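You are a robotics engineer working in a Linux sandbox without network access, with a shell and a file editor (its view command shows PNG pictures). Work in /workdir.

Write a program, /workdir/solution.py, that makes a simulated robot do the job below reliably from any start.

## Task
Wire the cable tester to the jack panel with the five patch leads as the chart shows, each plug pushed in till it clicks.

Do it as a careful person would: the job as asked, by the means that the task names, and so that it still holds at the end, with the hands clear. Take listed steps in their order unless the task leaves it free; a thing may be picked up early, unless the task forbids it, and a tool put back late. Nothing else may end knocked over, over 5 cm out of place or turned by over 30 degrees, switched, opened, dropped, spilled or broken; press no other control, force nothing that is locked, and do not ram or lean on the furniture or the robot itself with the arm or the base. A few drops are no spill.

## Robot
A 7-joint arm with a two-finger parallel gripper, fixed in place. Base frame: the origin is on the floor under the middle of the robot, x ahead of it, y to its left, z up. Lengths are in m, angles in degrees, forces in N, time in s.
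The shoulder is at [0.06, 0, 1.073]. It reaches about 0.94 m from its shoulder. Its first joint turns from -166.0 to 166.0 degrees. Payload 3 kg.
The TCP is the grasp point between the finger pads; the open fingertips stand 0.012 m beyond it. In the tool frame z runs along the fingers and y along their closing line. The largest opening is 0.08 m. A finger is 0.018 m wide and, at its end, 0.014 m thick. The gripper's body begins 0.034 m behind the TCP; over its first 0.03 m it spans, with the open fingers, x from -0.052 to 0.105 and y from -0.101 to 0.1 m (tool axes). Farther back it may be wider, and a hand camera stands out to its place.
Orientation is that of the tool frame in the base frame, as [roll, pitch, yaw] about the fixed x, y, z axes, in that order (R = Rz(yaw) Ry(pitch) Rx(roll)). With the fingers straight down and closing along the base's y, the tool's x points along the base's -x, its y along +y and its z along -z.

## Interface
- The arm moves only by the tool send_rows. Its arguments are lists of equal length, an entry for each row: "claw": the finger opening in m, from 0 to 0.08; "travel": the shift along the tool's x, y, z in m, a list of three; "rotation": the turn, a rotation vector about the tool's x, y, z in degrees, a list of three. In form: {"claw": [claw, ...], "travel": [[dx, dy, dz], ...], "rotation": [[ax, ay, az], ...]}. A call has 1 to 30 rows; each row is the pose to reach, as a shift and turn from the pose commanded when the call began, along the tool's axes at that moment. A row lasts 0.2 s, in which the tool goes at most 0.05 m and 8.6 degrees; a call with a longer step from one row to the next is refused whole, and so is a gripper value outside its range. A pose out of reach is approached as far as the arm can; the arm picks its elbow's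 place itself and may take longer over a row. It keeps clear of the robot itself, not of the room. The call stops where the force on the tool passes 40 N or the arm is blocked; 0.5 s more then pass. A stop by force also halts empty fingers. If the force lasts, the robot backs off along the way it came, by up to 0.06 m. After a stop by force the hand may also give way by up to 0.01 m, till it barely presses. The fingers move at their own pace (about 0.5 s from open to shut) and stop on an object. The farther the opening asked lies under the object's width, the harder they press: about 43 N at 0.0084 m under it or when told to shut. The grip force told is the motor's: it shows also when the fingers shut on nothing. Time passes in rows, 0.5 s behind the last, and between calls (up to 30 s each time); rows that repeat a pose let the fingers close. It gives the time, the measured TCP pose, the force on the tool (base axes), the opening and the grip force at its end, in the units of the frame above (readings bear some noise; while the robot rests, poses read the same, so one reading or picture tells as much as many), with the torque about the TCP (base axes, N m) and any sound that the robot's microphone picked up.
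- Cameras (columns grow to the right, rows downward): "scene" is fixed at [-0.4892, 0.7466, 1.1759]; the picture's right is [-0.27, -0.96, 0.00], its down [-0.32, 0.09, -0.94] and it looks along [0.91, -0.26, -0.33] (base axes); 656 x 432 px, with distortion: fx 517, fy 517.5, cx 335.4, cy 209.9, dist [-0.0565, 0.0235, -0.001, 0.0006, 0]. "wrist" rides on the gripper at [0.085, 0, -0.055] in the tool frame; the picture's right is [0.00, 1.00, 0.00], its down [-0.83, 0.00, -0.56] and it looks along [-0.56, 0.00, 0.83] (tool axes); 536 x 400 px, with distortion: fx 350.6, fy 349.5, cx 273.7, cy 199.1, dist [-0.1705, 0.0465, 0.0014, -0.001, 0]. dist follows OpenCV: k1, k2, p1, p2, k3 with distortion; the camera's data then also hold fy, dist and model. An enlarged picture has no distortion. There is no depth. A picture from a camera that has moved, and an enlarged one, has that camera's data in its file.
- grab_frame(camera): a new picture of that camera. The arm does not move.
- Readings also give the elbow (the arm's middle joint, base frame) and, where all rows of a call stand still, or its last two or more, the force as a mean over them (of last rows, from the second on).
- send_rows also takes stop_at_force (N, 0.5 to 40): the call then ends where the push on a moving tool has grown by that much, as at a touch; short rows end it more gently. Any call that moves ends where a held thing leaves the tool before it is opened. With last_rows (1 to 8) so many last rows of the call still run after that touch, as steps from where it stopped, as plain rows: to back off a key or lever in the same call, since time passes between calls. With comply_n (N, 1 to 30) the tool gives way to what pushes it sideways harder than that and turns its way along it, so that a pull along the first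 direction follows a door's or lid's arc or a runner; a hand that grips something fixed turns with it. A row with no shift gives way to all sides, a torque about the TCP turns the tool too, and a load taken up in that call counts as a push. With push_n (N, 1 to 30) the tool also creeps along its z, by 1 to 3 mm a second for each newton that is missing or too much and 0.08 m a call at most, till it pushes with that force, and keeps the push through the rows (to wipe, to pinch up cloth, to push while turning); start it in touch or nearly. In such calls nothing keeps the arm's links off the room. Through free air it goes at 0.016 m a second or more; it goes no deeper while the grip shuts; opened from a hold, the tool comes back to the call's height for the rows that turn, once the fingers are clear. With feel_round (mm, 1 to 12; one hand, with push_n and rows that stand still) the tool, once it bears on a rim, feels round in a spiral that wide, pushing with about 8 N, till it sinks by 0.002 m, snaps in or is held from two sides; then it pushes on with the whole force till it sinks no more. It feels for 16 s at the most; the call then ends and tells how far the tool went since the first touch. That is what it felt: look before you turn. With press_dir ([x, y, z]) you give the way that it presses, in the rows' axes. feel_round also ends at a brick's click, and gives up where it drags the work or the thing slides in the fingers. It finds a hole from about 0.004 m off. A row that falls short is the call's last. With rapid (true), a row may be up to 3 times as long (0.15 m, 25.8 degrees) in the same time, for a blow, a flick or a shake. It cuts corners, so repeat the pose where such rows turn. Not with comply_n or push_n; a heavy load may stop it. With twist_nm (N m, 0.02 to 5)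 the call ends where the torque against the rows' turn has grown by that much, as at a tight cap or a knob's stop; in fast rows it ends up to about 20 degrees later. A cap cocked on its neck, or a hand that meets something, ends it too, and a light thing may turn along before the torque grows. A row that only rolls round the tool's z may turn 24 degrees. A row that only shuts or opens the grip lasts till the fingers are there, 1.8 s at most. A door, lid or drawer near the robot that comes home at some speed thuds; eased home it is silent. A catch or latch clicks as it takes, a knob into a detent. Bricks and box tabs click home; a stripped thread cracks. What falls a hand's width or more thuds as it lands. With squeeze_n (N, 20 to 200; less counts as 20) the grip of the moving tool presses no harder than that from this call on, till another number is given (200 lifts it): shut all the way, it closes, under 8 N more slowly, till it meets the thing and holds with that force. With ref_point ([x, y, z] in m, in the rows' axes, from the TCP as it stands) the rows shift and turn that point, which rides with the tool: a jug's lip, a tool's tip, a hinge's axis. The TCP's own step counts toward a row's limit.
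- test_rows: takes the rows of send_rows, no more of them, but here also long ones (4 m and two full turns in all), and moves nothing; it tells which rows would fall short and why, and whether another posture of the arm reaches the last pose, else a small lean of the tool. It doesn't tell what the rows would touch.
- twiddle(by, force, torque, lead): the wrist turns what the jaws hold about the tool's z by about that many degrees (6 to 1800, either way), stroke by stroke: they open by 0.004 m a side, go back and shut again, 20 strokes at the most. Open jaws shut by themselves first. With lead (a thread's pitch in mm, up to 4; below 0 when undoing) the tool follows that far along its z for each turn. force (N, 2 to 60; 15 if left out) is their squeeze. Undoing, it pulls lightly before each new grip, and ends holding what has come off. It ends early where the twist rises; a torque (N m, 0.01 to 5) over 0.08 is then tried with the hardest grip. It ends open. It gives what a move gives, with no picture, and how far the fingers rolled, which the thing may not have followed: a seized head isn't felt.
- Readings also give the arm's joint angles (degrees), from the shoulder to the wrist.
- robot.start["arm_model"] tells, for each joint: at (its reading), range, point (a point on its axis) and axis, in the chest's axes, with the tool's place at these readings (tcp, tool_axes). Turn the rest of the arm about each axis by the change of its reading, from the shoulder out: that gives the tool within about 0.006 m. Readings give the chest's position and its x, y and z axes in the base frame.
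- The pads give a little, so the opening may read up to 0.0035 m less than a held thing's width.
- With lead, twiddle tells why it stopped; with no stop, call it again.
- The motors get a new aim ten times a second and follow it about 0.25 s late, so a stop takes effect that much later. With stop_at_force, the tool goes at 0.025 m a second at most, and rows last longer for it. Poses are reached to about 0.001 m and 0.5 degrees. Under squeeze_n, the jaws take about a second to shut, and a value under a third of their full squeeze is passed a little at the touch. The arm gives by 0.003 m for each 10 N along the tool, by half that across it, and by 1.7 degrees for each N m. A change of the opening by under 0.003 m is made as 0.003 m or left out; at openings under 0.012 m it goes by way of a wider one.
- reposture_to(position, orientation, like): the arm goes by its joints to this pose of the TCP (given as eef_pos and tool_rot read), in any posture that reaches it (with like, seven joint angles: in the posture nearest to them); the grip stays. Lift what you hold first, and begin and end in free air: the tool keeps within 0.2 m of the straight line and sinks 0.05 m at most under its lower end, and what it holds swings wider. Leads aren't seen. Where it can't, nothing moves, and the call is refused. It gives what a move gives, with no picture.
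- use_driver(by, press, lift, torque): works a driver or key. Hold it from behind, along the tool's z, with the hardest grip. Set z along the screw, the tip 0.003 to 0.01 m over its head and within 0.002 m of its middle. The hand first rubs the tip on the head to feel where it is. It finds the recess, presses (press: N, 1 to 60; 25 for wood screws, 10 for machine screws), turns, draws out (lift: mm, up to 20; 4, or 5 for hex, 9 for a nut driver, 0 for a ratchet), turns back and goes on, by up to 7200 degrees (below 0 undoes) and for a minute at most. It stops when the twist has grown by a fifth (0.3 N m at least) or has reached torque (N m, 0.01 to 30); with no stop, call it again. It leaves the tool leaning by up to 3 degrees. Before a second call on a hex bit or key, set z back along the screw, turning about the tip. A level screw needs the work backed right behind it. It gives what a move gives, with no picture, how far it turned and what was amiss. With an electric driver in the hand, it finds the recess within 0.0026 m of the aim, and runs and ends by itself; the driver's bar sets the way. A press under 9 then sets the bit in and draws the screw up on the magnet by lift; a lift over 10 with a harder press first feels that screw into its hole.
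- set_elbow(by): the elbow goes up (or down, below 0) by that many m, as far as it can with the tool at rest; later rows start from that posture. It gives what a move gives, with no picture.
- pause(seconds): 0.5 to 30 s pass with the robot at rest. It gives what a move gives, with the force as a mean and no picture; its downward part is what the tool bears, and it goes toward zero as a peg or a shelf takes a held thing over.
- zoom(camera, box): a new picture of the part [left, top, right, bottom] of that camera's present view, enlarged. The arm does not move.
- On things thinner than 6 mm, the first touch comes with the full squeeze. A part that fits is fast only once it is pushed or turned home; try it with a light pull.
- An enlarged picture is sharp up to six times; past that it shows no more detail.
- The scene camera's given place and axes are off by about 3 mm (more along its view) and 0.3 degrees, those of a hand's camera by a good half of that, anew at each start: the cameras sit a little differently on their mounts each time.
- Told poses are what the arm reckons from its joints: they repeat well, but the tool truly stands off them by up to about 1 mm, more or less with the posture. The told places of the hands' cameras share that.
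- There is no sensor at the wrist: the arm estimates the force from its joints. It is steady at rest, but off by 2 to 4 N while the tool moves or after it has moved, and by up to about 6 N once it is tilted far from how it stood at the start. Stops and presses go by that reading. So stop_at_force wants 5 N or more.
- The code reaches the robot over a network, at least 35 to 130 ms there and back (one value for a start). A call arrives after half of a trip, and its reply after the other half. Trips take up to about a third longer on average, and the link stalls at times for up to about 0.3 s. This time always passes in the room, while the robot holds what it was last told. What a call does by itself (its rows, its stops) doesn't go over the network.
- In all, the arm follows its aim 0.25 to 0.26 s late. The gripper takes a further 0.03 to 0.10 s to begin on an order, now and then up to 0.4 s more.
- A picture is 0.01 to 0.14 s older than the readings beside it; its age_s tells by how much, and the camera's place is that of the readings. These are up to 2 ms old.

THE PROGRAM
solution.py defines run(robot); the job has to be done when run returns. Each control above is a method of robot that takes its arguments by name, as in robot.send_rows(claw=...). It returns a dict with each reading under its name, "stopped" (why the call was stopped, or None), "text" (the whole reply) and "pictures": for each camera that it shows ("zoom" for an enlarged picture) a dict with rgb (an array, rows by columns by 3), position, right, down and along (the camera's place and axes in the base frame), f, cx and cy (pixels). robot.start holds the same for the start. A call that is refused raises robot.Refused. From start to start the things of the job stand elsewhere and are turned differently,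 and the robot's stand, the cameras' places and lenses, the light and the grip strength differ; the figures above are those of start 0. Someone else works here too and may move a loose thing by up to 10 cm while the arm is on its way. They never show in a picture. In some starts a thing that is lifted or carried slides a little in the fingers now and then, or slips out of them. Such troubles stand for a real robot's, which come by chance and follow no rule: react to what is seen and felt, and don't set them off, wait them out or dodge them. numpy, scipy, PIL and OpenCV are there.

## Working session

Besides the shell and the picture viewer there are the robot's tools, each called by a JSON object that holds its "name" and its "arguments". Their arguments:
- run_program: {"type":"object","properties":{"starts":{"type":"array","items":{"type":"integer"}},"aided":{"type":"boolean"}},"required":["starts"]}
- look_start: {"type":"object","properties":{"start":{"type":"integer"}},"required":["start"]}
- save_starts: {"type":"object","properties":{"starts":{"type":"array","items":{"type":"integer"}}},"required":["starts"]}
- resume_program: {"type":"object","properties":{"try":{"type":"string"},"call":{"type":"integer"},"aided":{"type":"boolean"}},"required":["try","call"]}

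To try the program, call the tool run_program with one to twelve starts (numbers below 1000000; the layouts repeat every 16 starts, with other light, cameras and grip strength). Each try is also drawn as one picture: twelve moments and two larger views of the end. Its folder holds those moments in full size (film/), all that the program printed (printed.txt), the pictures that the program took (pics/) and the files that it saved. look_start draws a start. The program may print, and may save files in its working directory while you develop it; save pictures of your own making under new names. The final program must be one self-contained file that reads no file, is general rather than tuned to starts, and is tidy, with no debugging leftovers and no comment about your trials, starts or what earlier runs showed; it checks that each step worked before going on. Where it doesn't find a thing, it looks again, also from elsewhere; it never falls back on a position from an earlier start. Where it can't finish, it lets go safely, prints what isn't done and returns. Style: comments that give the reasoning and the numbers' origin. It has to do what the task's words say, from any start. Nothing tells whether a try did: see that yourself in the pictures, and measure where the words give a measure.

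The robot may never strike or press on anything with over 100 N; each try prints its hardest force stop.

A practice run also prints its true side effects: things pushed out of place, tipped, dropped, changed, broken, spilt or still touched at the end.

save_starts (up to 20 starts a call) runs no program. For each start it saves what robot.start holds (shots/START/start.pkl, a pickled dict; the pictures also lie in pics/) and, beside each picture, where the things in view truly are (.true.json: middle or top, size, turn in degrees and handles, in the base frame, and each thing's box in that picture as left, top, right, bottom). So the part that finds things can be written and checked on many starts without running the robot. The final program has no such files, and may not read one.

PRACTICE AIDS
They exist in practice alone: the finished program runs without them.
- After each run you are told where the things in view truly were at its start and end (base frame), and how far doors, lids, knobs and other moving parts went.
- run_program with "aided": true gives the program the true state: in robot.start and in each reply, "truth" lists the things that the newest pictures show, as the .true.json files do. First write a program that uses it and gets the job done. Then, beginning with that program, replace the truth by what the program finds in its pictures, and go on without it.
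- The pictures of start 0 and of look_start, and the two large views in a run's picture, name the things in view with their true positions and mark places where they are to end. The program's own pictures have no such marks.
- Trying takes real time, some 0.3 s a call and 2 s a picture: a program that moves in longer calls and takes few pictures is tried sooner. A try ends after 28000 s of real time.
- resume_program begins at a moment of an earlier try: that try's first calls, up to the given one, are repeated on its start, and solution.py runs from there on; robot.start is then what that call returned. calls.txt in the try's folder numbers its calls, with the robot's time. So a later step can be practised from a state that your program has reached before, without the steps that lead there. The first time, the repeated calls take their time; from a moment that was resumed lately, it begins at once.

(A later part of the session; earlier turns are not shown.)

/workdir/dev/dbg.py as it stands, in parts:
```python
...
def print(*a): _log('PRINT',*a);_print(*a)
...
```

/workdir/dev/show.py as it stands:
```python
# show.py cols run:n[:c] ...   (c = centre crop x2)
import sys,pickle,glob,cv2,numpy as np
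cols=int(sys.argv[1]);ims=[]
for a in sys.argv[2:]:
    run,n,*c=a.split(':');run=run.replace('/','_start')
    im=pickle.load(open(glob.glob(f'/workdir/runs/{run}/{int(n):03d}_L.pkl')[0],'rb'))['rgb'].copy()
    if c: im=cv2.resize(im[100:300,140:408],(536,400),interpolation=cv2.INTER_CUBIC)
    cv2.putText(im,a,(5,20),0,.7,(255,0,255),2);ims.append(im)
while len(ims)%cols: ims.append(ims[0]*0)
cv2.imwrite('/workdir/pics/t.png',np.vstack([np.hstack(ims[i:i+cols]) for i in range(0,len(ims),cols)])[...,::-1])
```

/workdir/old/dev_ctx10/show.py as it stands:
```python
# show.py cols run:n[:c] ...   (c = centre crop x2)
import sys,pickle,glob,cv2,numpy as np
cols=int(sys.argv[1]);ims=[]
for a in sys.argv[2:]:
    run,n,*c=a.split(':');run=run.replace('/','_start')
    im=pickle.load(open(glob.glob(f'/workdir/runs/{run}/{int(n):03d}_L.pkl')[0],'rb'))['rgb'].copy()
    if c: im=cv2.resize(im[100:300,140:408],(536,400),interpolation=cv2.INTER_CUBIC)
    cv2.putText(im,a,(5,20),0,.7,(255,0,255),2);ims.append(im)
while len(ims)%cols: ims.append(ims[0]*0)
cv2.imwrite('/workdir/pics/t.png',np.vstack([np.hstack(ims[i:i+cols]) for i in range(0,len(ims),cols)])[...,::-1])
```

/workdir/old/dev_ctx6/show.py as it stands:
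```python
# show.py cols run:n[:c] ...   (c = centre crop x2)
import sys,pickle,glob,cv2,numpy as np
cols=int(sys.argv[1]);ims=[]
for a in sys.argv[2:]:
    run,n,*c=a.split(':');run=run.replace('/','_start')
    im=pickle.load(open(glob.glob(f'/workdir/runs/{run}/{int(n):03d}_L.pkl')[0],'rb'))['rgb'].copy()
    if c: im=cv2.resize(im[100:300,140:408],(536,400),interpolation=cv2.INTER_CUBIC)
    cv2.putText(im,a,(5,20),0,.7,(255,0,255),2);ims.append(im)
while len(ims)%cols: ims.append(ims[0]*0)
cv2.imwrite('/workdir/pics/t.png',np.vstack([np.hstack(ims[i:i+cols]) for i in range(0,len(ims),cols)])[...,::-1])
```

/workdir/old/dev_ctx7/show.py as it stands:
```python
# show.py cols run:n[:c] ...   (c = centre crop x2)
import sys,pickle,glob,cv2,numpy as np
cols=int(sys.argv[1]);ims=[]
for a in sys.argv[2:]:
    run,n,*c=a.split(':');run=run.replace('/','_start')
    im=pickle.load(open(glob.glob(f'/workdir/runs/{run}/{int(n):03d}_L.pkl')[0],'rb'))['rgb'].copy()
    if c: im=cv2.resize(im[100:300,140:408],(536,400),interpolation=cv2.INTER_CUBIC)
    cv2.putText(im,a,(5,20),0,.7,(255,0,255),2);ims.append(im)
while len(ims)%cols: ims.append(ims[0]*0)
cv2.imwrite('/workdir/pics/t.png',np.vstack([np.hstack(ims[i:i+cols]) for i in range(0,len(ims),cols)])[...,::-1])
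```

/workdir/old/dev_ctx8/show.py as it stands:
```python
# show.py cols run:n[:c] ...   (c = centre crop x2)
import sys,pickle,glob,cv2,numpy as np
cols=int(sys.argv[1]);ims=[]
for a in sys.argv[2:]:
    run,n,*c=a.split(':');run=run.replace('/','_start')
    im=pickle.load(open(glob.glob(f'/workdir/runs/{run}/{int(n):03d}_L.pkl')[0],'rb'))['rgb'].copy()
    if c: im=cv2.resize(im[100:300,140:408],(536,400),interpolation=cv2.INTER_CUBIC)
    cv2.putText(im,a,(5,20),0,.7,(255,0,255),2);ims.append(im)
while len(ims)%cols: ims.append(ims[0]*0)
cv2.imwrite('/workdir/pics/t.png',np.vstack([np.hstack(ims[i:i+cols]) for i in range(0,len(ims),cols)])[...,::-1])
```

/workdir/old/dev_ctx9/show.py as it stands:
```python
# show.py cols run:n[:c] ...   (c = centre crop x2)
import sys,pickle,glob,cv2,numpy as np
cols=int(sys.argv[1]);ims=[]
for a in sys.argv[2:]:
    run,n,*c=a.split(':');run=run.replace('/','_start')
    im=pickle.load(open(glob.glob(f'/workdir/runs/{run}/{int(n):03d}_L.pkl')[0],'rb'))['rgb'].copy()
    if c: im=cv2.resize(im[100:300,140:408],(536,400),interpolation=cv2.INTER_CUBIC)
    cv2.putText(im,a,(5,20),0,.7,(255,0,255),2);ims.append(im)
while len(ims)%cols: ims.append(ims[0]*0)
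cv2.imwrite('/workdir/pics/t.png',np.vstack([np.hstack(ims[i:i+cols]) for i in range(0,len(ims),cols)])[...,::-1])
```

{"name": "run_program", "arguments": {"starts": [428,444,460,476,492,508,524,540,144,160,145,161]}}

```text
start 428: the program ran to its end; ended at 838 s after 373 calls; force stops 0; side effects: none; picture: runs/075_start428/film.png
truly, at the start (base frame, m): red patch lead middle [0.264, 0.462, 0.743]; red patch plug middle [0.171, 0.367, 0.746], turned 124.0 degrees; red patch plug middle [0.14, 0.413, 0.746], turned 123.0 degrees; yellow patch lead middle [0.37, 0.395, 0.811]; yellow patch plug middle [0.341, 0.312, 0.747], turned 133.0 degrees; yellow patch plug middle [0.303, 0.353, 0.748], turned 133.0 degrees; white patch lead middle [0.396, 0.23, 0.743]; white patch plug middle [0.512, 0.156, 0.746], turned -154.0 degrees; white patch plug middle [0.462, 0.131, 0.746], turned -154.0 degrees; blue patch lead middle [0.724, 0.062, 0.743]; blue patch plug middle [0.657, -0.051, 0.746], turned 141.0 degrees; blue patch plug middle [0.614, -0.015, 0.746], turned 141.0 degrees; grey patch lead middle [0.848, -0.069, 0.743]; grey patch plug middle [0.748, -0.158, 0.746], turned 120.0 degrees; grey patch plug middle [0.721, -0.109, 0.746], turned 120.0 degrees
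truly, at the end (base frame, m): red patch lead middle [0.436, 0.169, 0.762]; red patch plug middle [0.382, 0.35, 0.785], turned -45.0 degrees; red patch plug middle [0.617, 0.114, 0.785], turned -46.0 degrees; yellow patch lead middle [0.395, 0.204, 0.766]; yellow patch plug middle [0.356, 0.376, 0.785], turned -45.0 degrees; yellow patch plug middle [0.541, 0.191, 0.785], turned -45.0 degrees; white patch lead middle [0.393, 0.17, 0.762]; white patch plug middle [0.407, 0.325, 0.785], turned -45.0 degrees; white patch plug middle [0.515, 0.216, 0.785], turned -46.0 degrees; blue patch lead middle [0.466, 0.123, 0.764]; blue patch plug middle [0.432, 0.299, 0.785], turned -45.0 degrees; blue patch plug middle [0.643, 0.089, 0.785], turned -45.0 degrees; grey patch lead middle [0.429, 0.148, 0.762]; grey patch plug middle [0.567, 0.165, 0.785], turned -45.0 degrees; grey patch plug middle [0.458, 0.274, 0.785], turned -45.0 degrees
Trying again, as the fingers missed the yellow plug.
All five leads are wired as the chart shows.

start 444: the program ran to its end; ended at 2262 s after 1044 calls; force stops 5, the hardest at 45 N; side effects: none; picture: runs/075_start444/film.png
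truly, at the start (base frame, m): red patch lead middle [0.264, 0.462, 0.743]; red patch plug middle [0.171, 0.367, 0.746], turned 124.0 degrees; red patch plug middle [0.14, 0.413, 0.746], turned 123.0 degrees; yellow patch lead middle [0.37, 0.394, 0.811]; yellow patch plug middle [0.341, 0.312, 0.747], turned 133.0 degrees; yellow patch plug middle [0.303, 0.353, 0.748], turned 133.0 degrees; white patch lead middle [0.396, 0.23, 0.743]; white patch plug middle [0.512, 0.156, 0.746], turned -154.0 degrees; white patch plug middle [0.462, 0.131, 0.746], turned -154.0 degrees; blue patch lead middle [0.724, 0.062, 0.743]; blue patch plug middle [0.657, -0.051, 0.746], turned 141.0 degrees; blue patch plug middle [0.614, -0.016, 0.746], turned 141.0 degrees; grey patch lead middle [0.848, -0.069, 0.743]; grey patch plug middle [0.748, -0.158, 0.746], turned 120.0 degrees; grey patch plug middle [0.721, -0.109, 0.746], turned 120.0 degrees
truly, at the end (base frame, m): red patch lead middle [0.439, 0.174, 0.769]; red patch plug middle [0.617, 0.114, 0.785], turned -47.0 degrees; red patch plug middle [0.382, 0.35, 0.785], turned -44.0 degrees; yellow patch lead middle [0.38, 0.201, 0.767]; yellow patch plug middle [0.356, 0.376, 0.785], turned -45.0 degrees; yellow patch plug middle [0.541, 0.19, 0.785], turned -45.0 degrees; white patch lead middle [0.395, 0.169, 0.761]; white patch plug middle [0.407, 0.324, 0.785], turned -44.0 degrees; white patch plug middle [0.515, 0.216, 0.785], turned -47.0 degrees; blue patch lead middle [0.466, 0.123, 0.762]; blue patch plug middle [0.433, 0.299, 0.785], turned -44.0 degrees; blue patch plug middle [0.643, 0.089, 0.785], turned -46.0 degrees; grey patch lead middle [0.428, 0.145, 0.765]; grey patch plug middle [0.567, 0.165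, 0.785], turned -45.0 degrees; grey patch plug middle [0.458, 0.274, 0.785], turned -44.0 degrees
Trying again, as the yellow plug is not where it was.
Trying again, as the yellow plug is not where it was.
Trying again, as the yellow plug is not where it was.
Trying again, as the yellow plug is not where it was.
Trying again, as the yellow plug lies on its side.
Trying again, as the fingers missed the yellow plug.
Trying again, as the fingers missed the yellow plug.
Trying again, as the yellow plug lies on its side.
Trying again, as the yellow plug slipped out of the fingers.
Trying again, as the yellow plug lies on its side.
Trying again, as the fingers missed the yellow plug.
Trying again, as the yellow plug lies on its side.
Trying again, as the white plug slipped out of the fingers.
All five leads are wired as the chart shows.

start 460: the program ran to its end; ended at 1924 s after 887 calls; force stops 0; side effects: none; picture: runs/075_start460/film.png
truly, at the start (base frame, m): red patch lead middle [0.264, 0.462, 0.743]; red patch plug middle [0.171, 0.367, 0.746], turned 124.0 degrees; red patch plug middle [0.14, 0.413, 0.746], turned 123.0 degrees; yellow patch lead middle [0.37, 0.394, 0.811]; yellow patch plug middle [0.341, 0.312, 0.747], turned 133.0 degrees; yellow patch plug middle [0.303, 0.353, 0.748], turned 133.0 degrees; white patch lead middle [0.396, 0.23, 0.743]; white patch plug middle [0.512, 0.156, 0.746], turned -154.0 degrees; white patch plug middle [0.462, 0.131, 0.746], turned -154.0 degrees; blue patch lead middle [0.724, 0.062, 0.743]; blue patch plug middle [0.657, -0.051, 0.746], turned 141.0 degrees; blue patch plug middle [0.614, -0.016, 0.746], turned 141.0 degrees; grey patch lead middle [0.848, -0.069, 0.743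]; grey patch plug middle [0.748, -0.158, 0.746], turned 120.0 degrees; grey patch plug middle [0.721, -0.109, 0.746], turned 120.0 degrees
truly, at the end (base frame, m): red patch lead middle [0.436, 0.167, 0.763]; red patch plug middle [0.382, 0.35, 0.785], turned -44.0 degrees; red patch plug middle [0.618, 0.114, 0.785], turned -45.0 degrees; yellow patch lead middle [0.372, 0.207, 0.76]; yellow patch plug middle [0.541, 0.191, 0.785], turned -46.0 degrees; yellow patch plug middle [0.356, 0.376, 0.785], turned 136.0 degrees; white patch lead middle [0.392, 0.171, 0.76]; white patch plug middle [0.407, 0.325, 0.785], turned -45.0 degrees; white patch plug middle [0.515, 0.216, 0.785], turned -46.0 degrees; blue patch lead middle [0.471, 0.129, 0.781]; blue patch plug middle [0.643, 0.089, 0.785], turned -45.0 degrees; blue patch plug middle [0.433, 0.299, 0.785], turned -45.0 degrees; grey patch lead middle [0.43, 0.148, 0.762]; grey patch plug middle [0.567, 0.165, 0.785], turned -45.0 degrees; grey patch plug middle [0.458, 0.274, 0.785], turned -45.0 degrees
Trying again, as the yellow plug is not where it was.
Trying again, as the yellow plug is not where it was.
Trying again, as the yellow plug is not where it was.
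Trying again, as the yellow plug lies on its side.
Trying again, as the fingers missed the yellow plug.
Trying again, as the fingers missed the yellow plug.
Trying again, as the yellow plug lies on its side.
Trying again, as the yellow plug is not where it was.
Trying again, as the fingers missed the yellow plug.
Trying again, as the fingers did not get down beside the yellow plug.
Trying again, as the fingers missed the yellow plug.
Trying again, as the yellow plug lies on its side.
All five leads are wired as the chart shows.

start 476: the program ran to its end; ended at 4527 s after 2039 calls; force stops 2, the hardest at 40 N; side effects: none; picture: runs/075_start476/film.png
truly, at the start (base frame, m): red patch lead middle [0.264, 0.462, 0.743]; red patch plug middle [0.171, 0.367, 0.746], turned 124.0 degrees; red patch plug middle [0.14, 0.413, 0.746], turned 123.0 degrees; yellow patch lead middle [0.37, 0.394, 0.811]; yellow patch plug middle [0.341, 0.312, 0.747], turned 133.0 degrees; yellow patch plug middle [0.303, 0.353, 0.748], turned 133.0 degrees; white patch lead middle [0.396, 0.23, 0.743]; white patch plug middle [0.512, 0.156, 0.746], turned -154.0 degrees; white patch plug middle [0.462, 0.131, 0.746], turned -154.0 degrees; blue patch lead middle [0.724, 0.062, 0.743]; blue patch plug middle [0.657, -0.051, 0.746], turned 141.0 degrees; blue patch plug middle [0.614, -0.016, 0.746], turned 141.0 degrees; grey patch lead middle [0.848, -0.069, 0.743]; grey patch plug middle [0.748, -0.158, 0.746], turned 120.0 degrees; grey patch plug middle [0.721, -0.109, 0.746], turned 120.0 degrees
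truly, at the end (base frame, m): red patch lead middle [0.439, 0.172, 0.777]; red patch plug middle [0.618, 0.114, 0.785], turned -45.0 degrees; red patch plug middle [0.381, 0.35, 0.785], turned -45.0 degrees; yellow patch lead middle [0.414, 0.217, 0.765]; yellow patch plug middle [0.356, 0.375, 0.785], turned -44.0 degrees; yellow patch plug middle [0.541, 0.19, 0.785], turned -45.0 degrees; white patch lead middle [0.396, 0.169, 0.763]; white patch plug middle [0.407, 0.325, 0.785], turned -45.0 degrees; white patch plug middle [0.516, 0.216, 0.785], turned -46.0 degrees; blue patch lead middle [0.487, 0.145, 0.773]; blue patch plug middle [0.643, 0.089, 0.785], turned 134.0 degrees; blue patch plug middle [0.433, 0.299, 0.785], turned -44.0 degrees; grey patch lead middle [0.425, 0.132, 0.763]; grey patch plug middle [0.458, 0.274, 0.785], turned -45.0 degrees; grey patch plug middle [0.567, 0.165, 0.785], turned -45.0 degrees
Trying again, as the fingers missed the yellow plug.
Trying again, as the yellow plug lies on its side.
Trying again, as the fingers missed the yellow plug.
Trying again, as the fingers missed the yellow plug.
Trying again, as the fingers missed the yellow plug.
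Trying again, as the fingers missed the yellow plug.
Trying again, as the fingers did not get down beside the yellow plug.
Trying again, as the fingers did not get down beside the yellow plug.
Trying again, as the yellow plug lies on its side.
Trying again, as the yellow plug lies on its side.
Trying again, as the yellow plug lies on its side.
Trying again, as the fingers missed the yellow plug.
Trying again, as the yellow plug is out of reach.
Trying again, as the yellow plug lies on its side.
Trying again, as the yellow plug lies on its side.
Trying again, as the yellow plug lies on its side.
Trying again, as the yellow plug is out of reach.
Trying again, as the yellow plug lies on its side.
Trying again, as the fingers did not get down beside the yellow plug.
Trying again, as the yellow plug lies on its side.
Trying again, as the yellow plug lies on its side.
Trying again, as the yellow plug lies on its side.
Trying again, as the yellow plug lies on its side.
Trying again, as the fingers did not get down beside the yellow plug.
Trying again, as the yellow plug lies on its side.
Trying again, as the yellow plug lies on its side.
All five leads are wired as the chart shows.

start 492: the program ran to its end; ended at 6255 s after 3058 calls; force stops 15, the hardest at 48 N; side effects: none; picture: runs/075_start492/film.png
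truly, at the start (base frame, m): red patch lead middle [0.264, 0.462, 0.743]; red patch plug middle [0.171, 0.367, 0.746], turned 124.0 degrees; red patch plug middle [0.14, 0.413, 0.746], turned 123.0 degrees; yellow patch lead middle [0.37, 0.394, 0.811]; yellow patch plug middle [0.341, 0.312, 0.747], turned 133.0 degrees; yellow patch plug middle [0.303, 0.353, 0.748], turned 133.0 degrees; white patch lead middle [0.396, 0.23, 0.743]; white patch plug middle [0.512, 0.156, 0.746], turned -154.0 degrees; white patch plug middle [0.462, 0.131, 0.746], turned -154.0 degrees; blue patch lead middle [0.724, 0.062, 0.743]; blue patch plug middle [0.657, -0.051, 0.746], turned 141.0 degrees; blue patch plug middle [0.614, -0.016, 0.746], turned 141.0 degrees; grey patch lead middle [0.848, -0.069, 0.743]; grey patch plug middle [0.748, -0.158, 0.746], turned 120.0 degrees; grey patch plug middle [0.721, -0.109, 0.746], turned 120.0 degrees; wiring chart middle [0.729, 0.515, 0.873], turned -48.0 degrees
truly, at the end (base frame, m): red patch lead middle [0.302, 0.474, 0.743]; red patch plug middle [0.229, 0.357, 0.746], turned 139.0 degrees; red patch plug middle [0.218, 0.386, 0.746], turned 154.0 degrees; yellow patch lead middle [0.481, 0.114, 0.765]; yellow patch plug middle [0.541, 0.19, 0.785], turned -45.0 degrees; yellow patch plug middle [0.367, 0.218, 0.748], turned -102.0 degrees; white patch lead middle [0.262, 0.666, 0.744]; white patch plug middle [0.375, 0.558, 0.746], turned -161.0 degrees; white patch plug middle [0.204, 0.544, 0.749], turned 150.0 degrees; blue patch lead middle [0.711, 0.06, 0.743]; blue patch plug middle [0.597, 0.004, 0.746], turned 110.0 degrees; blue patch plug middle [0.581, 0.03, 0.746], turned 112.0 degrees; grey patch lead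 middle [0.848, -0.069, 0.743]; grey patch plug middle [0.748, -0.158, 0.746], turned 120.0 degrees; grey patch plug middle [0.721, -0.109, 0.746], turned 120.0 degrees
in, as the yellow plug lies on its side.
Trying again, as the fingers missed the yellow plug.
Trying again, as the yellow plug lies on its side.
Trying again, as the fingers did not get down beside the yellow plug.
Trying again, as the yellow plug lies on its side.
Trying again, as the yellow plug lies on its side.
Trying again, as the yellow plug lies on its side.
Trying again, as the yellow plug lies on its side.
Trying again, as the yellow plug lies on its side.
Trying again, as the yellow plug lies on its side.
Trying again, as the fingers missed the yellow plug.
Trying again, as the yellow plug lies on its side.
Trying again, as the yellow plug lies on its side.
Trying again, as the fingers did not get down beside the yellow plug.
Trying again, as the yellow plug lies on its side.
Trying again, as the yellow plug lies on its side.
Trying again, as the yellow plug lies on its side.
Trying again, as the fingers did not get down beside the yellow plug.
Trying again, as the fingers missed the yellow plug.
Trying again, as the fingers missed the yellow plug.
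Trying again, as the yellow plug lies on its side.
Trying again, as the yellow plug lies on its side.
Trying again, as the fingers missed the yellow plug.
Trying again, as the fingers did not get down beside the yellow plug.
Trying again, as the fingers missed the yellow plug.
Trying again, as the yellow plug lies on its side.
Trying again, as the fingers missed the yellow plug.
Trying again, as the yellow plug lies on its side.
Trying again, as the yellow plug lies on its side.
Trying again, as the yellow plug lies on its side.
Trying again, as the yellow plug lies on its side.
Trying again, as the yellow plug lies on its side.
Trying again, as the yellow plug lies on its side.
Trying again, as the fingers did not get down beside the yellow plug.
Trying again, as the yellow plug lies on its side.
Trying again, as the yellow plug lies on its side.
Trying again, as the yellow plug lies on its side.
Trying again, as the yellow plug lies on its side.
Trying again, as the yellow plug lies on its side.
Not done: the red lead is not in the tester.
Not done: the red lead is not in the panel.
Not done: the yellow lead is not in the tester.
Not done: the blue lead is not in the tester.
Not done: the blue lead is not in the panel.
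Not done: the white lead is not in the tester.
Not done: the white lead is not in the panel.
Not done: the grey lead is not in the tester.
Not done: the grey lead is not in the panel.

start 508: the program ran to its end; ended at 923 s after 402 calls; force stops 0; side effects: none; picture: runs/075_start508/film.png
truly, at the start (base frame, m): red patch lead middle [0.264, 0.462, 0.743]; red patch plug middle [0.171, 0.367, 0.746], turned 124.0 degrees; red patch plug middle [0.14, 0.413, 0.746], turned 123.0 degrees; yellow patch lead middle [0.37, 0.395, 0.811]; yellow patch plug middle [0.341, 0.312, 0.747], turned 133.0 degrees; yellow patch plug middle [0.303, 0.353, 0.748], turned 133.0 degrees; white patch lead middle [0.396, 0.23, 0.743]; white patch plug middle [0.512, 0.156, 0.746], turned -154.0 degrees; white patch plug middle [0.462, 0.131, 0.746], turned -154.0 degrees; blue patch lead middle [0.724, 0.062, 0.743]; blue patch plug middle [0.657, -0.051, 0.746], turned 141.0 degrees; blue patch plug middle [0.614, -0.015, 0.746], turned 141.0 degrees; grey patch lead middle [0.848, -0.069, 0.743]; grey patch plug middle [0.748, -0.158, 0.746], turned 120.0 degrees; grey patch plug middle [0.721, -0.109, 0.746], turned 120.0 degrees
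truly, at the end (base frame, m): red patch lead middle [0.434, 0.171, 0.776]; red patch plug middle [0.618, 0.114, 0.785], turned -45.0 degrees; red patch plug middle [0.382, 0.35, 0.785], turned -44.0 degrees; yellow patch lead middle [0.407, 0.215, 0.772]; yellow patch plug middle [0.356, 0.376, 0.785], turned -45.0 degrees; yellow patch plug middle [0.541, 0.19, 0.785], turned -45.0 degrees; white patch lead middle [0.398, 0.169, 0.76]; white patch plug middle [0.407, 0.325, 0.785], turned -45.0 degrees; white patch plug middle [0.516, 0.216, 0.785], turned -46.0 degrees; blue patch lead middle [0.465, 0.125, 0.76]; blue patch plug middle [0.433, 0.299, 0.785], turned -44.0 degrees; blue patch plug middle [0.643, 0.089, 0.785], turned -46.0 degrees; grey patch lead middle [0.429, 0.129, 0.761]; grey patch plug middle [0.458, 0.274, 0.785], turned -45.0 degrees; grey patch plug middle [0.567, 0.165, 0.785], turned -45.0 degrees
Trying again, as the fingers missed the yellow plug.
All five leads are wired as the chart shows.

start 524: the program ran to its end; ended at 1465 s after 649 calls; force stops 0; side effects: none; picture: runs/075_start524/film.png
truly, at the start (base frame, m): red patch lead middle [0.264, 0.462, 0.743]; red patch plug middle [0.171, 0.367, 0.746], turned 124.0 degrees; red patch plug middle [0.14, 0.413, 0.746], turned 123.0 degrees; yellow patch lead middle [0.37, 0.394, 0.811]; yellow patch plug middle [0.341, 0.312, 0.747], turned 133.0 degrees; yellow patch plug middle [0.303, 0.353, 0.748], turned 133.0 degrees; white patch lead middle [0.396, 0.23, 0.743]; white patch plug middle [0.512, 0.156, 0.746], turned -154.0 degrees; white patch plug middle [0.462, 0.131, 0.746], turned -154.0 degrees; blue patch lead middle [0.724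, 0.062, 0.743]; blue patch plug middle [0.657, -0.051, 0.746], turned 141.0 degrees; blue patch plug middle [0.614, -0.016, 0.746], turned 141.0 degrees; grey patch lead middle [0.848, -0.069, 0.743]; grey patch plug middle [0.748, -0.158, 0.746], turned 120.0 degrees; grey patch plug middle [0.721, -0.109, 0.746], turned 120.0 degrees
truly, at the end (base frame, m): red patch lead middle [0.437, 0.169, 0.76]; red patch plug middle [0.382, 0.35, 0.785], turned -44.0 degrees; red patch plug middle [0.617, 0.114, 0.785], turned -46.0 degrees; yellow patch lead middle [0.421, 0.283, 0.761]; yellow patch plug middle [0.541, 0.19, 0.785], turned -45.0 degrees; yellow patch plug middle [0.356, 0.376, 0.786], turned 135.0 degrees; white patch lead middle [0.396, 0.169, 0.761]; white patch plug middle [0.407, 0.324, 0.785], turned -44.0 degrees; white patch plug middle [0.516, 0.216, 0.785], turned -45.0 degrees; blue patch lead middle [0.466, 0.123, 0.763]; blue patch plug middle [0.432, 0.299, 0.785], turned -44.0 degrees; blue patch plug middle [0.643, 0.089, 0.785], turned -46.0 degrees; grey patch lead middle [0.432, 0.146, 0.763]; grey patch plug middle [0.567, 0.165, 0.785], turned -45.0 degrees; grey patch plug middle [0.458, 0.274, 0.785], turned -45.0 degrees
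Trying again, as the yellow plug is not where it was.
Trying again, as the yellow plug is not where it was.
Trying again, as the yellow plug is not where it was.
Trying again, as the yellow plug lies on its side.
Trying again, as the fingers missed the yellow plug.
Trying again, as the fingers missed the yellow plug.
Trying again, as the fingers missed the yellow plug.
Trying again, as the fingers did not get down beside the yellow plug.
All five leads are wired as the chart shows.

start 540: the program ran to its end; ended at 3706 s after 1695 calls; force stops 0; side effects: none; picture: runs/075_start540/film.png
truly, at the start (base frame, m): red patch lead middle [0.264, 0.462, 0.743]; red patch plug middle [0.171, 0.367, 0.746], turned 124.0 degrees; red patch plug middle [0.14, 0.413, 0.746], turned 123.0 degrees; yellow patch lead middle [0.37, 0.394, 0.811]; yellow patch plug middle [0.341, 0.312, 0.747], turned 133.0 degrees; yellow patch plug middle [0.303, 0.353, 0.748], turned 133.0 degrees; white patch lead middle [0.396, 0.23, 0.743]; white patch plug middle [0.512, 0.156, 0.746], turned -154.0 degrees; white patch plug middle [0.462, 0.131, 0.746], turned -154.0 degrees; blue patch lead middle [0.724, 0.062, 0.743]; blue patch plug middle [0.657, -0.051, 0.746], turned 141.0 degrees; blue patch plug middle [0.614, -0.016, 0.746], turned 141.0 degrees; grey patch lead middle [0.848, -0.069, 0.743]; grey patch plug middle [0.748, -0.158, 0.746], turned 120.0 degrees; grey patch plug middle [0.721, -0.109, 0.746], turned 120.0 degrees
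truly, at the end (base frame, m): red patch lead middle [0.434, 0.163, 0.788]; red patch plug middle [0.617, 0.114, 0.785], turned -45.0 degrees; red patch plug middle [0.382, 0.35, 0.785], turned -45.0 degrees; yellow patch lead middle [0.425, 0.253, 0.763]; yellow patch plug middle [0.356, 0.376, 0.785], turned -46.0 degrees; yellow patch plug middle [0.541, 0.19, 0.785], turned 135.0 degrees; white patch lead middle [0.396, 0.169, 0.76]; white patch plug middle [0.407, 0.324, 0.785], turned -44.0 degrees; white patch plug middle [0.515, 0.216, 0.785], turned -46.0 degrees; blue patch lead middle [0.464, 0.138, 0.778]; blue patch plug middle [0.433, 0.299, 0.785], turned -45.0 degrees; blue patch plug middle [0.643, 0.089, 0.785], turned -46.0 degrees; grey patch lead middle [0.434, 0.158, 0.776]; grey patch plug middle [0.458, 0.274, 0.785], turned -45.0 degrees; grey patch plug middle [0.567, 0.165, 0.785], turned -45.0 degrees
Trying again, as the yellow plug is not where it was.
Trying again, as the yellow plug is not where it was.
Trying again, as the yellow plug is not where it was.
Trying again, as the yellow plug lies on its side.
Trying again, as the fingers missed the yellow plug.
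Trying again, as the fingers missed the yellow plug.
Trying again, as the fingers missed the yellow plug.
Trying again, as the yellow plug lies on its side.
Trying again, as the yellow plug cannot be gripped where it lies.
Trying again, as the fingers missed the yellow plug.
Trying again, as the yellow plug lies on its side.
Trying again, as the yellow plug lies on its side.
Trying again, as the yellow plug lies on its side.
Trying again, as the yellow plug cannot be gripped where it lies.
Trying again, as the yellow plug cannot be gripped where it lies.
Trying again, as the yellow plug lies on its side.
Trying again, as the yellow plug lies on its side.
Trying again, as the yellow plug lies on its side.
Trying again, as the yellow plug lies on its side.
Trying again, as the yellow plug lies on its side.
Trying again, as the yellow plug lies on its side.
Trying again, as the yellow plug lies on its side.
Trying again, as the yellow plug did not click into the panel.
All five leads are wired as the chart shows.

start 144: the program ran to its end; ended at 853 s after 388 calls; force stops 0; side effects: none; picture: runs/075_start144/film.png
truly, at the start (base frame, m): red patch lead middle [0.281, 0.787, 0.743]; red patch plug middle [0.161, 0.729, 0.746], turned 104.0 degrees; red patch plug middle [0.148, 0.784, 0.746], turned 104.0 degrees; yellow patch lead middle [0.3, 0.542, 0.796]; yellow patch plug middle [0.229, 0.469, 0.747], turned 127.0 degrees; yellow patch plug middle [0.195, 0.514, 0.747], turned 127.0 degrees; white patch lead middle [0.272, 0.456, 0.743]; white patch plug middle [0.353, 0.428, 0.746], turned -118.0 degrees; white patch plug middle [0.327, 0.378, 0.746], turned -118.0 degrees; blue patch lead middle [0.58, 0.277, 0.744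]; blue patch plug middle [0.523, 0.228, 0.746], turned 172.0 degrees; blue patch plug middle [0.468, 0.235, 0.746], turned 172.0 degrees; grey patch lead middle [0.681, 0.231, 0.743]; grey patch plug middle [0.635, 0.121, 0.746], turned 165.0 degrees; grey patch plug middle [0.581, 0.136, 0.746], turned 165.0 degrees
truly, at the end (base frame, m): red patch lead middle [0.368, 0.379, 0.774]; red patch plug middle [0.547, 0.326, 0.785], turned -46.0 degrees; red patch plug middle [0.311, 0.562, 0.785], turned -45.0 degrees; yellow patch lead middle [0.303, 0.421, 0.755]; yellow patch plug middle [0.285, 0.588, 0.785], turned -44.0 degrees; yellow patch plug middle [0.47, 0.403, 0.785], turned -46.0 degrees; white patch lead middle [0.316, 0.421, 0.759]; white patch plug middle [0.336, 0.537, 0.785], turned -44.0 degrees; white patch plug middle [0.445, 0.428, 0.785], turned -46.0 degrees; blue patch lead middle [0.415, 0.349, 0.782]; blue patch plug middle [0.572, 0.301, 0.785], turned -45.0 degrees; blue patch plug middle [0.362, 0.511, 0.785], turned -44.0 degrees; grey patch lead middle [0.365, 0.355, 0.76]; grey patch plug middle [0.496, 0.377, 0.785], turned -46.0 degrees; grey patch plug middle [0.387, 0.486, 0.785], turned -44.0 degrees
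All five leads are wired as the chart shows.

start 160: the program ran to its end; ended at 760 s after 329 calls; force stops 2, the hardest at 40 N; side effects: none; picture: runs/075_start160/film.png
truly, at the start (base frame, m): red patch lead middle [0.281, 0.787, 0.743]; red patch plug middle [0.161, 0.729, 0.746], turned 104.0 degrees; red patch plug middle [0.148, 0.784, 0.746], turned 104.0 degrees; yellow patch lead middle [0.3, 0.542, 0.796]; yellow patch plug middle [0.228, 0.47, 0.747], turned 127.0 degrees; yellow patch plug middle [0.195, 0.514, 0.747], turned 127.0 degrees; white patch lead middle [0.272, 0.456, 0.743]; white patch plug middle [0.353, 0.428, 0.746], turned -118.0 degrees; white patch plug middle [0.327, 0.378, 0.746], turned -118.0 degrees; blue patch lead middle [0.58, 0.277, 0.744]; blue patch plug middle [0.523, 0.228, 0.746], turned 172.0 degrees; blue patch plug middle [0.468, 0.235, 0.746], turned 172.0 degrees; grey patch lead middle [0.681, 0.231, 0.743]; grey patch plug middle [0.635, 0.121, 0.746], turned 165.0 degrees; grey patch plug middle [0.581, 0.136, 0.746], turned 165.0 degrees
truly, at the end (base frame, m): red patch lead middle [0.368, 0.379, 0.774]; red patch plug middle [0.547, 0.327, 0.785], turned -46.0 degrees; red patch plug middle [0.311, 0.562, 0.785], turned -45.0 degrees; yellow patch lead middle [0.304, 0.42, 0.755]; yellow patch plug middle [0.286, 0.587, 0.785], turned -43.0 degrees; yellow patch plug middle [0.47, 0.403, 0.785], turned -46.0 degrees; white patch lead middle [0.316, 0.421, 0.759]; white patch plug middle [0.336, 0.537, 0.785], turned -44.0 degrees; white patch plug middle [0.445, 0.428, 0.785], turned -46.0 degrees; blue patch lead middle [0.417, 0.35, 0.782]; blue patch plug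 middle [0.572, 0.301, 0.785], turned -45.0 degrees; blue patch plug middle [0.362, 0.511, 0.785], turned -44.0 degrees; grey patch lead middle [0.366, 0.354, 0.76]; grey patch plug middle [0.496, 0.377, 0.785], turned -45.0 degrees; grey patch plug middle [0.387, 0.486, 0.785], turned -44.0 degrees
All five leads are wired as the chart shows.

start 145: the program ran to its end; ended at 883 s after 408 calls; force stops 0; side effects: none; picture: runs/075_start145/film.png
truly, at the start (base frame, m): red patch lead middle [0.203, 0.663, 0.743]; red patch plug middle [0.15, 0.541, 0.746], turned 145.0 degrees; red patch plug middle [0.104, 0.573, 0.746], turned 145.0 degrees; yellow patch lead middle [0.352, 0.525, 0.766]; yellow patch plug middle [0.263, 0.517, 0.746], turned 122.0 degrees; yellow patch plug middle [0.233, 0.564, 0.746], turned 122.0 degrees; white patch lead middle [0.355, 0.359, 0.743]; white patch plug middle [0.476, 0.304, 0.746], turned -126.0 degrees; white patch plug middle [0.443, 0.259, 0.746], turned -126.0 degrees; blue patch lead middle [0.639, 0.265, 0.743]; blue patch plug middle [0.587, 0.151, 0.746], turned 156.0 degrees; blue patch plug middle [0.536, 0.174, 0.746], turned 156.0 degrees; grey patch lead middle [0.817, 0.199, 0.743]; grey patch plug middle [0.755, 0.081, 0.746], turned 140.0 degrees; grey patch plug middle [0.712, 0.117, 0.746], turned 140.0 degrees
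truly, at the end (base frame, m): red patch lead middle [0.364, 0.38, 0.763]; red patch plug middle [0.311, 0.562, 0.785], turned -43.0 degrees; red patch plug middle [0.547, 0.326, 0.785], turned -46.0 degrees; yellow patch lead middle [0.346, 0.469, 0.757]; yellow patch plug middle [0.471, 0.402, 0.785], turned -45.0 degrees; yellow patch plug middle [0.285, 0.588, 0.785], turned 135.0 degrees; white patch lead middle [0.313, 0.407, 0.757]; white patch plug middle [0.444, 0.428, 0.785], turned -47.0 degrees; white patch plug middle [0.337, 0.537, 0.785], turned -44.0 degrees; blue patch lead middle [0.392, 0.339, 0.763]; blue patch plug middle [0.362, 0.511, 0.785], turned -45.0 degrees; blue patch plug middle [0.572, 0.301, 0.785], turned -46.0 degrees; grey patch lead middle [0.354, 0.345, 0.76]; grey patch plug middle [0.387, 0.486, 0.785], turned -45.0 degrees; grey patch plug middle [0.496, 0.377, 0.785], turned -45.0 degrees
Trying again, as the yellow plug lies on its side.
All five leads are wired as the chart shows.

start 161: the program ran to its end; ended at 832 s after 378 calls; force stops 0; side effects: none; picture: runs/075_start161/film.png
truly, at the start (base frame, m): red patch lead middle [0.203, 0.663, 0.743]; red patch plug middle [0.15, 0.541, 0.746], turned 145.0 degrees; red patch plug middle [0.104, 0.573, 0.746], turned 145.0 degrees; yellow patch lead middle [0.352, 0.525, 0.766]; yellow patch plug middle [0.263, 0.517, 0.746], turned 122.0 degrees; yellow patch plug middle [0.233, 0.564, 0.746], turned 122.0 degrees; white patch lead middle [0.355, 0.359, 0.743]; white patch plug middle [0.476, 0.304, 0.746], turned -126.0 degrees; white patch plug middle [0.443, 0.259, 0.746], turned -126.0 degrees; blue patch lead middle [0.639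, 0.265, 0.743]; blue patch plug middle [0.587, 0.151, 0.746], turned 156.0 degrees; blue patch plug middle [0.536, 0.174, 0.746], turned 156.0 degrees; grey patch lead middle [0.817, 0.199, 0.743]; grey patch plug middle [0.755, 0.081, 0.746], turned 140.0 degrees; grey patch plug middle [0.712, 0.117, 0.746], turned 140.0 degrees
truly, at the end (base frame, m): red patch lead middle [0.365, 0.38, 0.764]; red patch plug middle [0.311, 0.562, 0.785], turned -44.0 degrees; red patch plug middle [0.547, 0.326, 0.785], turned -46.0 degrees; yellow patch lead middle [0.346, 0.469, 0.757]; yellow patch plug middle [0.471, 0.403, 0.785], turned -45.0 degrees; yellow patch plug middle [0.285, 0.588, 0.785], turned 135.0 degrees; white patch lead middle [0.313, 0.407, 0.757]; white patch plug middle [0.445, 0.428, 0.785], turned -47.0 degrees; white patch plug middle [0.337, 0.537, 0.785], turned -44.0 degrees; blue patch lead middle [0.392, 0.339, 0.763]; blue patch plug middle [0.362, 0.511, 0.785], turned -44.0 degrees; blue patch plug middle [0.572, 0.301, 0.785], turned -45.0 degrees; grey patch lead middle [0.355, 0.344, 0.76]; grey patch plug middle [0.387, 0.486, 0.785], turned -44.0 degrees; grey patch plug middle [0.496, 0.377, 0.785], turned -45.0 degrees
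All five leads are wired as the chart shows.
```

```bash
cd /workdir; cat > dev/tabside.py <<'EOF'
import glob,re,sys
rows=[]
for d in sorted(glob.glob('/workdir/runs/07[1-9]_start*')):
    n=int(d.split('start')[1])
    if n%16!=12: continue
    try: L=open(d+'/log.txt').read().split('\n')
    except: continue
    lay=None;pos=None;first=False
    for i,l in enumerate(L):
        if ' lay ' in l and 'PRINT' not in l: lay=l.split(' lay ')[1].split()
        if 'survey' in l:
            s=l.split('seated')[1].split('|')[0].split()
            ys=[x for x in s if x[0]=='y'];pos=re.findall(r'y\[(-?\d+),(-?\d+)\]h(-?\d+)',l);first=len(ys)==1 and len(pos)==1
        if first and ' take yellow' in l and 'cord' not in l:
            first=False
            ws=[]
            for m in L[i+1:i+16]:
                if 'survey' in m: break
                if '  w 0' in m: ws.append(round(float(m.split(' w ')[1].split()[0])*1000,1))
            rows.append((ys[0],float(lay[1]),int(pos[0][2]),int(pos[0][0]),int(pos[0][1]),n,l.split('yellow')[1].split('twist')[0].replace('skew','').split(),ws))
import itertools
for k,g in itertools.groupby(sorted(rows),key=lambda r:r[:2]):
    print(k)
    print('   ',' '.join(f"h{r[2]}({r[3]},{r[4]}):"+(''.join('S' if 11<w<13.1 else 'F' if 13.1<=w<15 else 'E' if w>=15 else 'x' for w in r[7]) or '-') for r in g))
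EOF
python dev/tabside.py
```

```text
('yP', -1.0)
    h-177(-95,-457):SS h-170(-83,-439):S h-155(-60,-487):SS h-150(-43,-453):S h-144(-43,-493):SSS h-137(-140,-369):SS h-128(-168,-492):EF h-128(-122,-392):S h-124(-164,-496):EF h-120(-93,-349):S h-118(-146,-481):EF h-111(-92,-462):EF h-107(-140,-351):SS h-107(-88,-474):EF h-105(-125,-486):EF h-105(-7,-510):F h-99(-99,-480):EF h-88(-126,-486):EF h-47(-140,-321):SSS h-41(-149,-323):SSS h-23(-117,-317):SSS h-13(-60,-475):SSS h-9(-118,-339):SSS h128(-82,-483):SS h132(-66,-423):S h138(-74,-433):SS h140(-115,-478):SS h142(-79,-420):SS h144(-124,-492):SSS h155(-75,-413):S h156(-86,-408):S h156(-83,-404):S h159(-96,-421):SS h159(-54,-474):SS h162(-68,-483):SSS h164(-82,-455):SS h168(-80,-464):SS
('yP', 1.0)
    h11(-118,-74):SSS h22(-118,-84):SSS h23(-108,-17):SSS h27(-125,-59):SSS h27(-118,-36):SSS h28(-159,-43):SSS h29(-118,-39):SSS h33(-152,-42):SSS h33(-124,-52):SSS h34(-159,50):SSS h35(-120,-33):SSS h35(-117,-46):SSS h35(-114,-14):SSS h36(-177,-32):SS h36(-161,-19):S h38(-185,-52):SSS h38(-178,-33):S h38(-96,-19):SSS h39(-161,34):SS h41(-187,-51):SS h41(-172,-14):SSS h43(-182,-59):SSS h45(-166,15):S h45(-166,29):SSS h47(-167,3):SSS h47(-110,-35):SSS h49(-115,-23):SSS h51(-113,22):SS h53(-126,-36):SSS h53(-120,-47):SSS h57(-132,-39):ESS h58(-127,-60):SSS h58(-109,-58):SSS h58(-108,-61):SSS h58(-107,-64):SSS h58(-106,-62):SSS h61(-97,-70):SS h69(-66,43):F h81(-117,-48):EF h96(-165,26):F h139(-168,33):F h152(-143,80):ES
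('yT', -1.0)
    h-163(-131,-196):F h-161(-146,-157):SF h-156(-136,-188):SS h-144(-135,-198):SS h-140(-88,-205):S h-139(-93,-161):E h-137(-75,-211):F h-129(-102,-216):S h-124(-127,-236):S h-120(-122,-242):SS h-118(-142,-230):EF h-103(-136,-154):EF h-103(-128,-153):E h-93(-81,-179):- h-73(-138,-242):F h-64(-158,-148):F h-64(-83,-207):S h-60(-83,-209):S h-58(-185,-117):- h-58(-185,-117):S h-56(-69,-169):F h-54(-152,10):SS h-54(-152,10):- h-54(-152,10):- h-54(-147,-49):F h-54(-147,-48):- h-51(-84,-206):F h-49(-61,-173):F h-30(-132,46):S h-30(-132,47):- h-16(-74,-116):ESF h-13(-94,30):SS h-4(-61,-193):SSS h59(-118,-33):SSS h70(-126,-70):SS h74(-140,-53):SSS h83(-143,-82):SSS h89(-158,-57):SSS h93(-158,-85):SSS h93(-147,-101):SS h93(-94,-96):S h97(-151,-101):SS h101(-167,-61):SSS h108(-156,-126):SSS h110(-101,-141):S h117(-105,-114):S h121(-157,-139):SS h126(-108,-104):S h132(-122,-134):S h141(-72,-104):E h144(-149,-117):SS h146(-159,-114):SS h146(-85,-113):- h146(-72,-118):S h148(-74,-148):S h154(-144,-92):SS h154(-141,-150):SS h159(-93,-94):S h159(-61,-172):- h161(-61,-164):- h161(-61,-162):- h161(-57,-163):F h162(-59,-159):- h163(-59,-164):F h165(-57,-167):S h167(-144,-97):SS h171(-73,-155):S h174(-43,-186):- h177(-63,-209):S
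('yT', 1.0)
    h11(-147,123):SSS h11(-146,123):- h13(-133,141):- h13(-133,141):SSS h22(-110,246):SSS h27(-125,257):SS h27(-124,288):SSS h27(-115,271):S h29(-133,226):- h31(-133,227):SS h31(-121,224):S h33(-144,212):SSS h33(-124,212):S h33(-123,212):- h33(-94,265):S h34(-142,274):S h34(-129,270):E h37(-83,263):SS h39(-150,300):SSS h40(-141,223):S h40(-136,275):SSS h41(-179,229):SSS h41(-161,288):S h41(-151,296):SSS h41(-118,247):SSS h42(-155,239):SSS h43(-160,306):SSS h44(-165,291):SS h45(-180,240):SSS h45(-166,290):SS h45(-163,294):SSS h45(-162,293):SSS h45(-125,148):SSS h45(-108,263):SSS h46(-164,285):S h48(-131,282):SS h49(-121,279):SSS h51(-121,266):SSS h52(-122,260):SS h54(-115,272):SSE h56(-128,216):SSE h67(-65,256):ESE h91(-194,28):SSS h96(-37,260):SSS h103(-58,257):SSS h103(-42,274):SSS h109(-49,295):SSS h113(-52,303):SSS h167(-156,321):EF
```

```bash
cd /workdir && for s in 444 524 492 476; do echo "== $s"; grep -v "  w 0\| short \|REFUSED\|STOPPED\|HEARD" runs/075_start$s/log.txt | sed -e 's/ b\[[^ ]*//g; s/ g\[[^ ]*//g; s/ r\[[^ ]*//g; s/ w\[[^ ]*//g; s/Trying again, as the//; s/survey 3 seated//' | cut -c1-80 | sed -n 6,32p | cut -d' ' -f2,4- | tr '\n' ';' ; echo; done
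```

```text
== 444
#13   | y[-65,36]h177 y[-61,91]h-179;#14  close yellow sc 0.89 moved [ 2.2 -2. ];#14  take yellow 180 0 skew 0  twist -5;#14  set down [-143, 41, -26];#17   | y[-65,91]h175 y[-145,40]h173;#18  close yellow sc 0.89 moved [ 1.3 -2. ];#18  take yellow 0 25 skew -30  twist 140;#18  lay tester -1.0 0.28;#18   push 30 4 True [27.9  0.3 -2.6] [83,28,-20,131,134,1,-112] ;#21  yT  | y[-137,-45]h-155;#22  close yellow NONE;#22 PRINT  yellow plug is not where it was.;#25  yT  | y[-139,-45]h-155;#26  close yellow NONE;#26 PRINT  yellow plug is not where it was.;#29  yT  | y[-138,-45]h-155;#30  close yellow NONE;#30 PRINT  yellow plug is not where it was.;#33  yT  | y[-138,-45]h-155;#34  close yellow NONE;#34 PRINT  yellow plug is not where it was.;#37  yT  | y[-139,-45]h-155;#37  UNPLUG yellow tester;#37  lay panel 1 0.28;#37   push 30 4 True [24.1 -0.4  0.6] [-48,49,56,134,-88,24,32] ;#40  yP  | y[-126,-36]h53;#41  close yellow sc 0.82 moved [3.8 0.2];
== 524
#13   | y[-66,37]h178 y[-62,92]h-178;#14  close yellow sc 0.9 moved [ 0.5 -0.5];#14  take yellow 180 0 skew 0  twist -7;#14  set down [-143, 43, -26];#17   | y[-62,91]h-178 y[-142,44]h173;#18  close yellow sc 0.91 moved [1.1 0.1];#18  take yellow 0 25 skew -30  twist 139;#18  lay tester -1.0 0.28;#18   push 30 4 True [24.9 -0.8 -1.1] [80,27,-17,132,129,-1,-108] ;#21  yT  | y[-57,-163]h161;#22  close yellow sc 0.79 moved [ 3.4 -1.6];#22  take yellow 180 -25 skew 0  twist 15;#22  set down [-139, -160, -27];#25  yT  | y[-145,-155]h176;#26  close yellow NONE;#26 PRINT  yellow plug is not where it was.;#29  yT  | y[-146,-155]h176;#30  close yellow NONE;#30 PRINT  yellow plug is not where it was.;#33  yT  | y[-146,-155]h176;#34  close yellow NONE;#34 PRINT  yellow plug is not where it was.;#37  yT  | y[-145,-155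]h176;#37  UNPLUG yellow tester;#37  lay panel 1 0.28;#37   push 30 4 True [23.6 -0.3  1.3] [-50,51,55,134,-99,20,40] ;#40  yP  | y[-107,-64]h58;
== 492
#13   | y[-63,95]h177 y[-70,40]h179;#14  close yellow sc 0.91 moved [-1.6  1.5];#14  take yellow 180 0 skew 0  twist -7;#14  set down [-135, 42, -26];#17   | y[-67,94]h-177 y[-133,44]h172;#18  close yellow sc 0.92 moved [2.4 2. ];#18  take yellow 0 25 skew -30  twist 137;#18  lay tester -1.0 0.28;#18   push 30 4 True [21.9 -0.   0.9] [43,25,17,150,36,-22,-23] ;#21  yT  | y[-59,-159]h162;#22  close yellow sc 0.77 moved [ 2. -1.];#22  take yellow 180 0 skew 15  twist 24;#22 PRINT  fingers missed the yellow plug.;#29 survey 7 seated yT  |;#29  UNPLUG yellow tester;#29  lay panel 1 0.28;#29   push 30 4 True [23.4  0.5  0.5] [-49,51,55,133,-99,20,41] ;#32  yP  | y[-97,-70]h61;#33  close yellow sc 0.93 moved [-0.3  1.6];#33  take yellow 0 25 skew 0  twist 69;#33  take yellow 0 25 skew 0  twist 69 roll -20.0;#33 PRINT  yellow plug lies on its side.;#36  yP  | y[-94,-79]h57;#36  UNPLUG yellow panel;#36  lay tester 1 0.28;#36   push 30 4 True [23.2  1.   0.9] [9,28,32,137,-118,12,107] ;#39  yT  | y[-107,256]h78;
== 476
#13   | y[-65,93]h176 y[-69,37]h178;#14  close yellow sc 0.89 moved [-1.6 -0.6];#14  take yellow 180 0 skew 0  twist -7;#14  set down [-134, 42, -26];#17   | y[-66,90]h-178 y[-135,42]h172;#18  close yellow sc 0.9 moved [0.9 1.2];#18  take yellow 0 25 skew -30  twist 140;#18  lay tester -1.0 0.28;#18   push 30 4 True [25.9  0.2 -0.3] [31,28,31,147,52,-22,-41] ;#21  yT  | y[-61,-164]h161;#22  close yellow sc 0.72 moved [ 2.4 -5.3];#22  take yellow 180 0 skew 0  twist 24;#22 PRINT  fingers missed the yellow plug.;#29 survey 7 seated yT  |;#29  UNPLUG yellow tester;#29  lay panel 1 0.28;#29   push 30 4 True [24.1 -0.1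  1. ] [-49,51,55,133,-100,20,41] ;#32  yP  | y[-106,-62]h58;#33  close yellow sc 0.85 moved [1.6 0.4];#33  take yellow 0 25 skew 0  twist 66;#33  take yellow 0 25 skew 0  twist 66 roll 20.0;#33  take yellow 0 25 skew 0  twist 66 roll -20.0;#33 PRINT  yellow plug lies on its side.;#36  yP  | y[-103,-72]h51;#36  UNPLUG yellow panel;#36  lay tester 1 0.28;#36   push 30 4 True [21.9  0.8 -0.5] [12,27,29,137,-118,10,108] ;
```

```bash
cd /workdir && python dev/show.py 3 075/444:20 075/444:22 075/524:26 075/476:20 075/476:22 075/492:31 075/492:33 073/316:34 075/428:20
```

```text
(no output)
```

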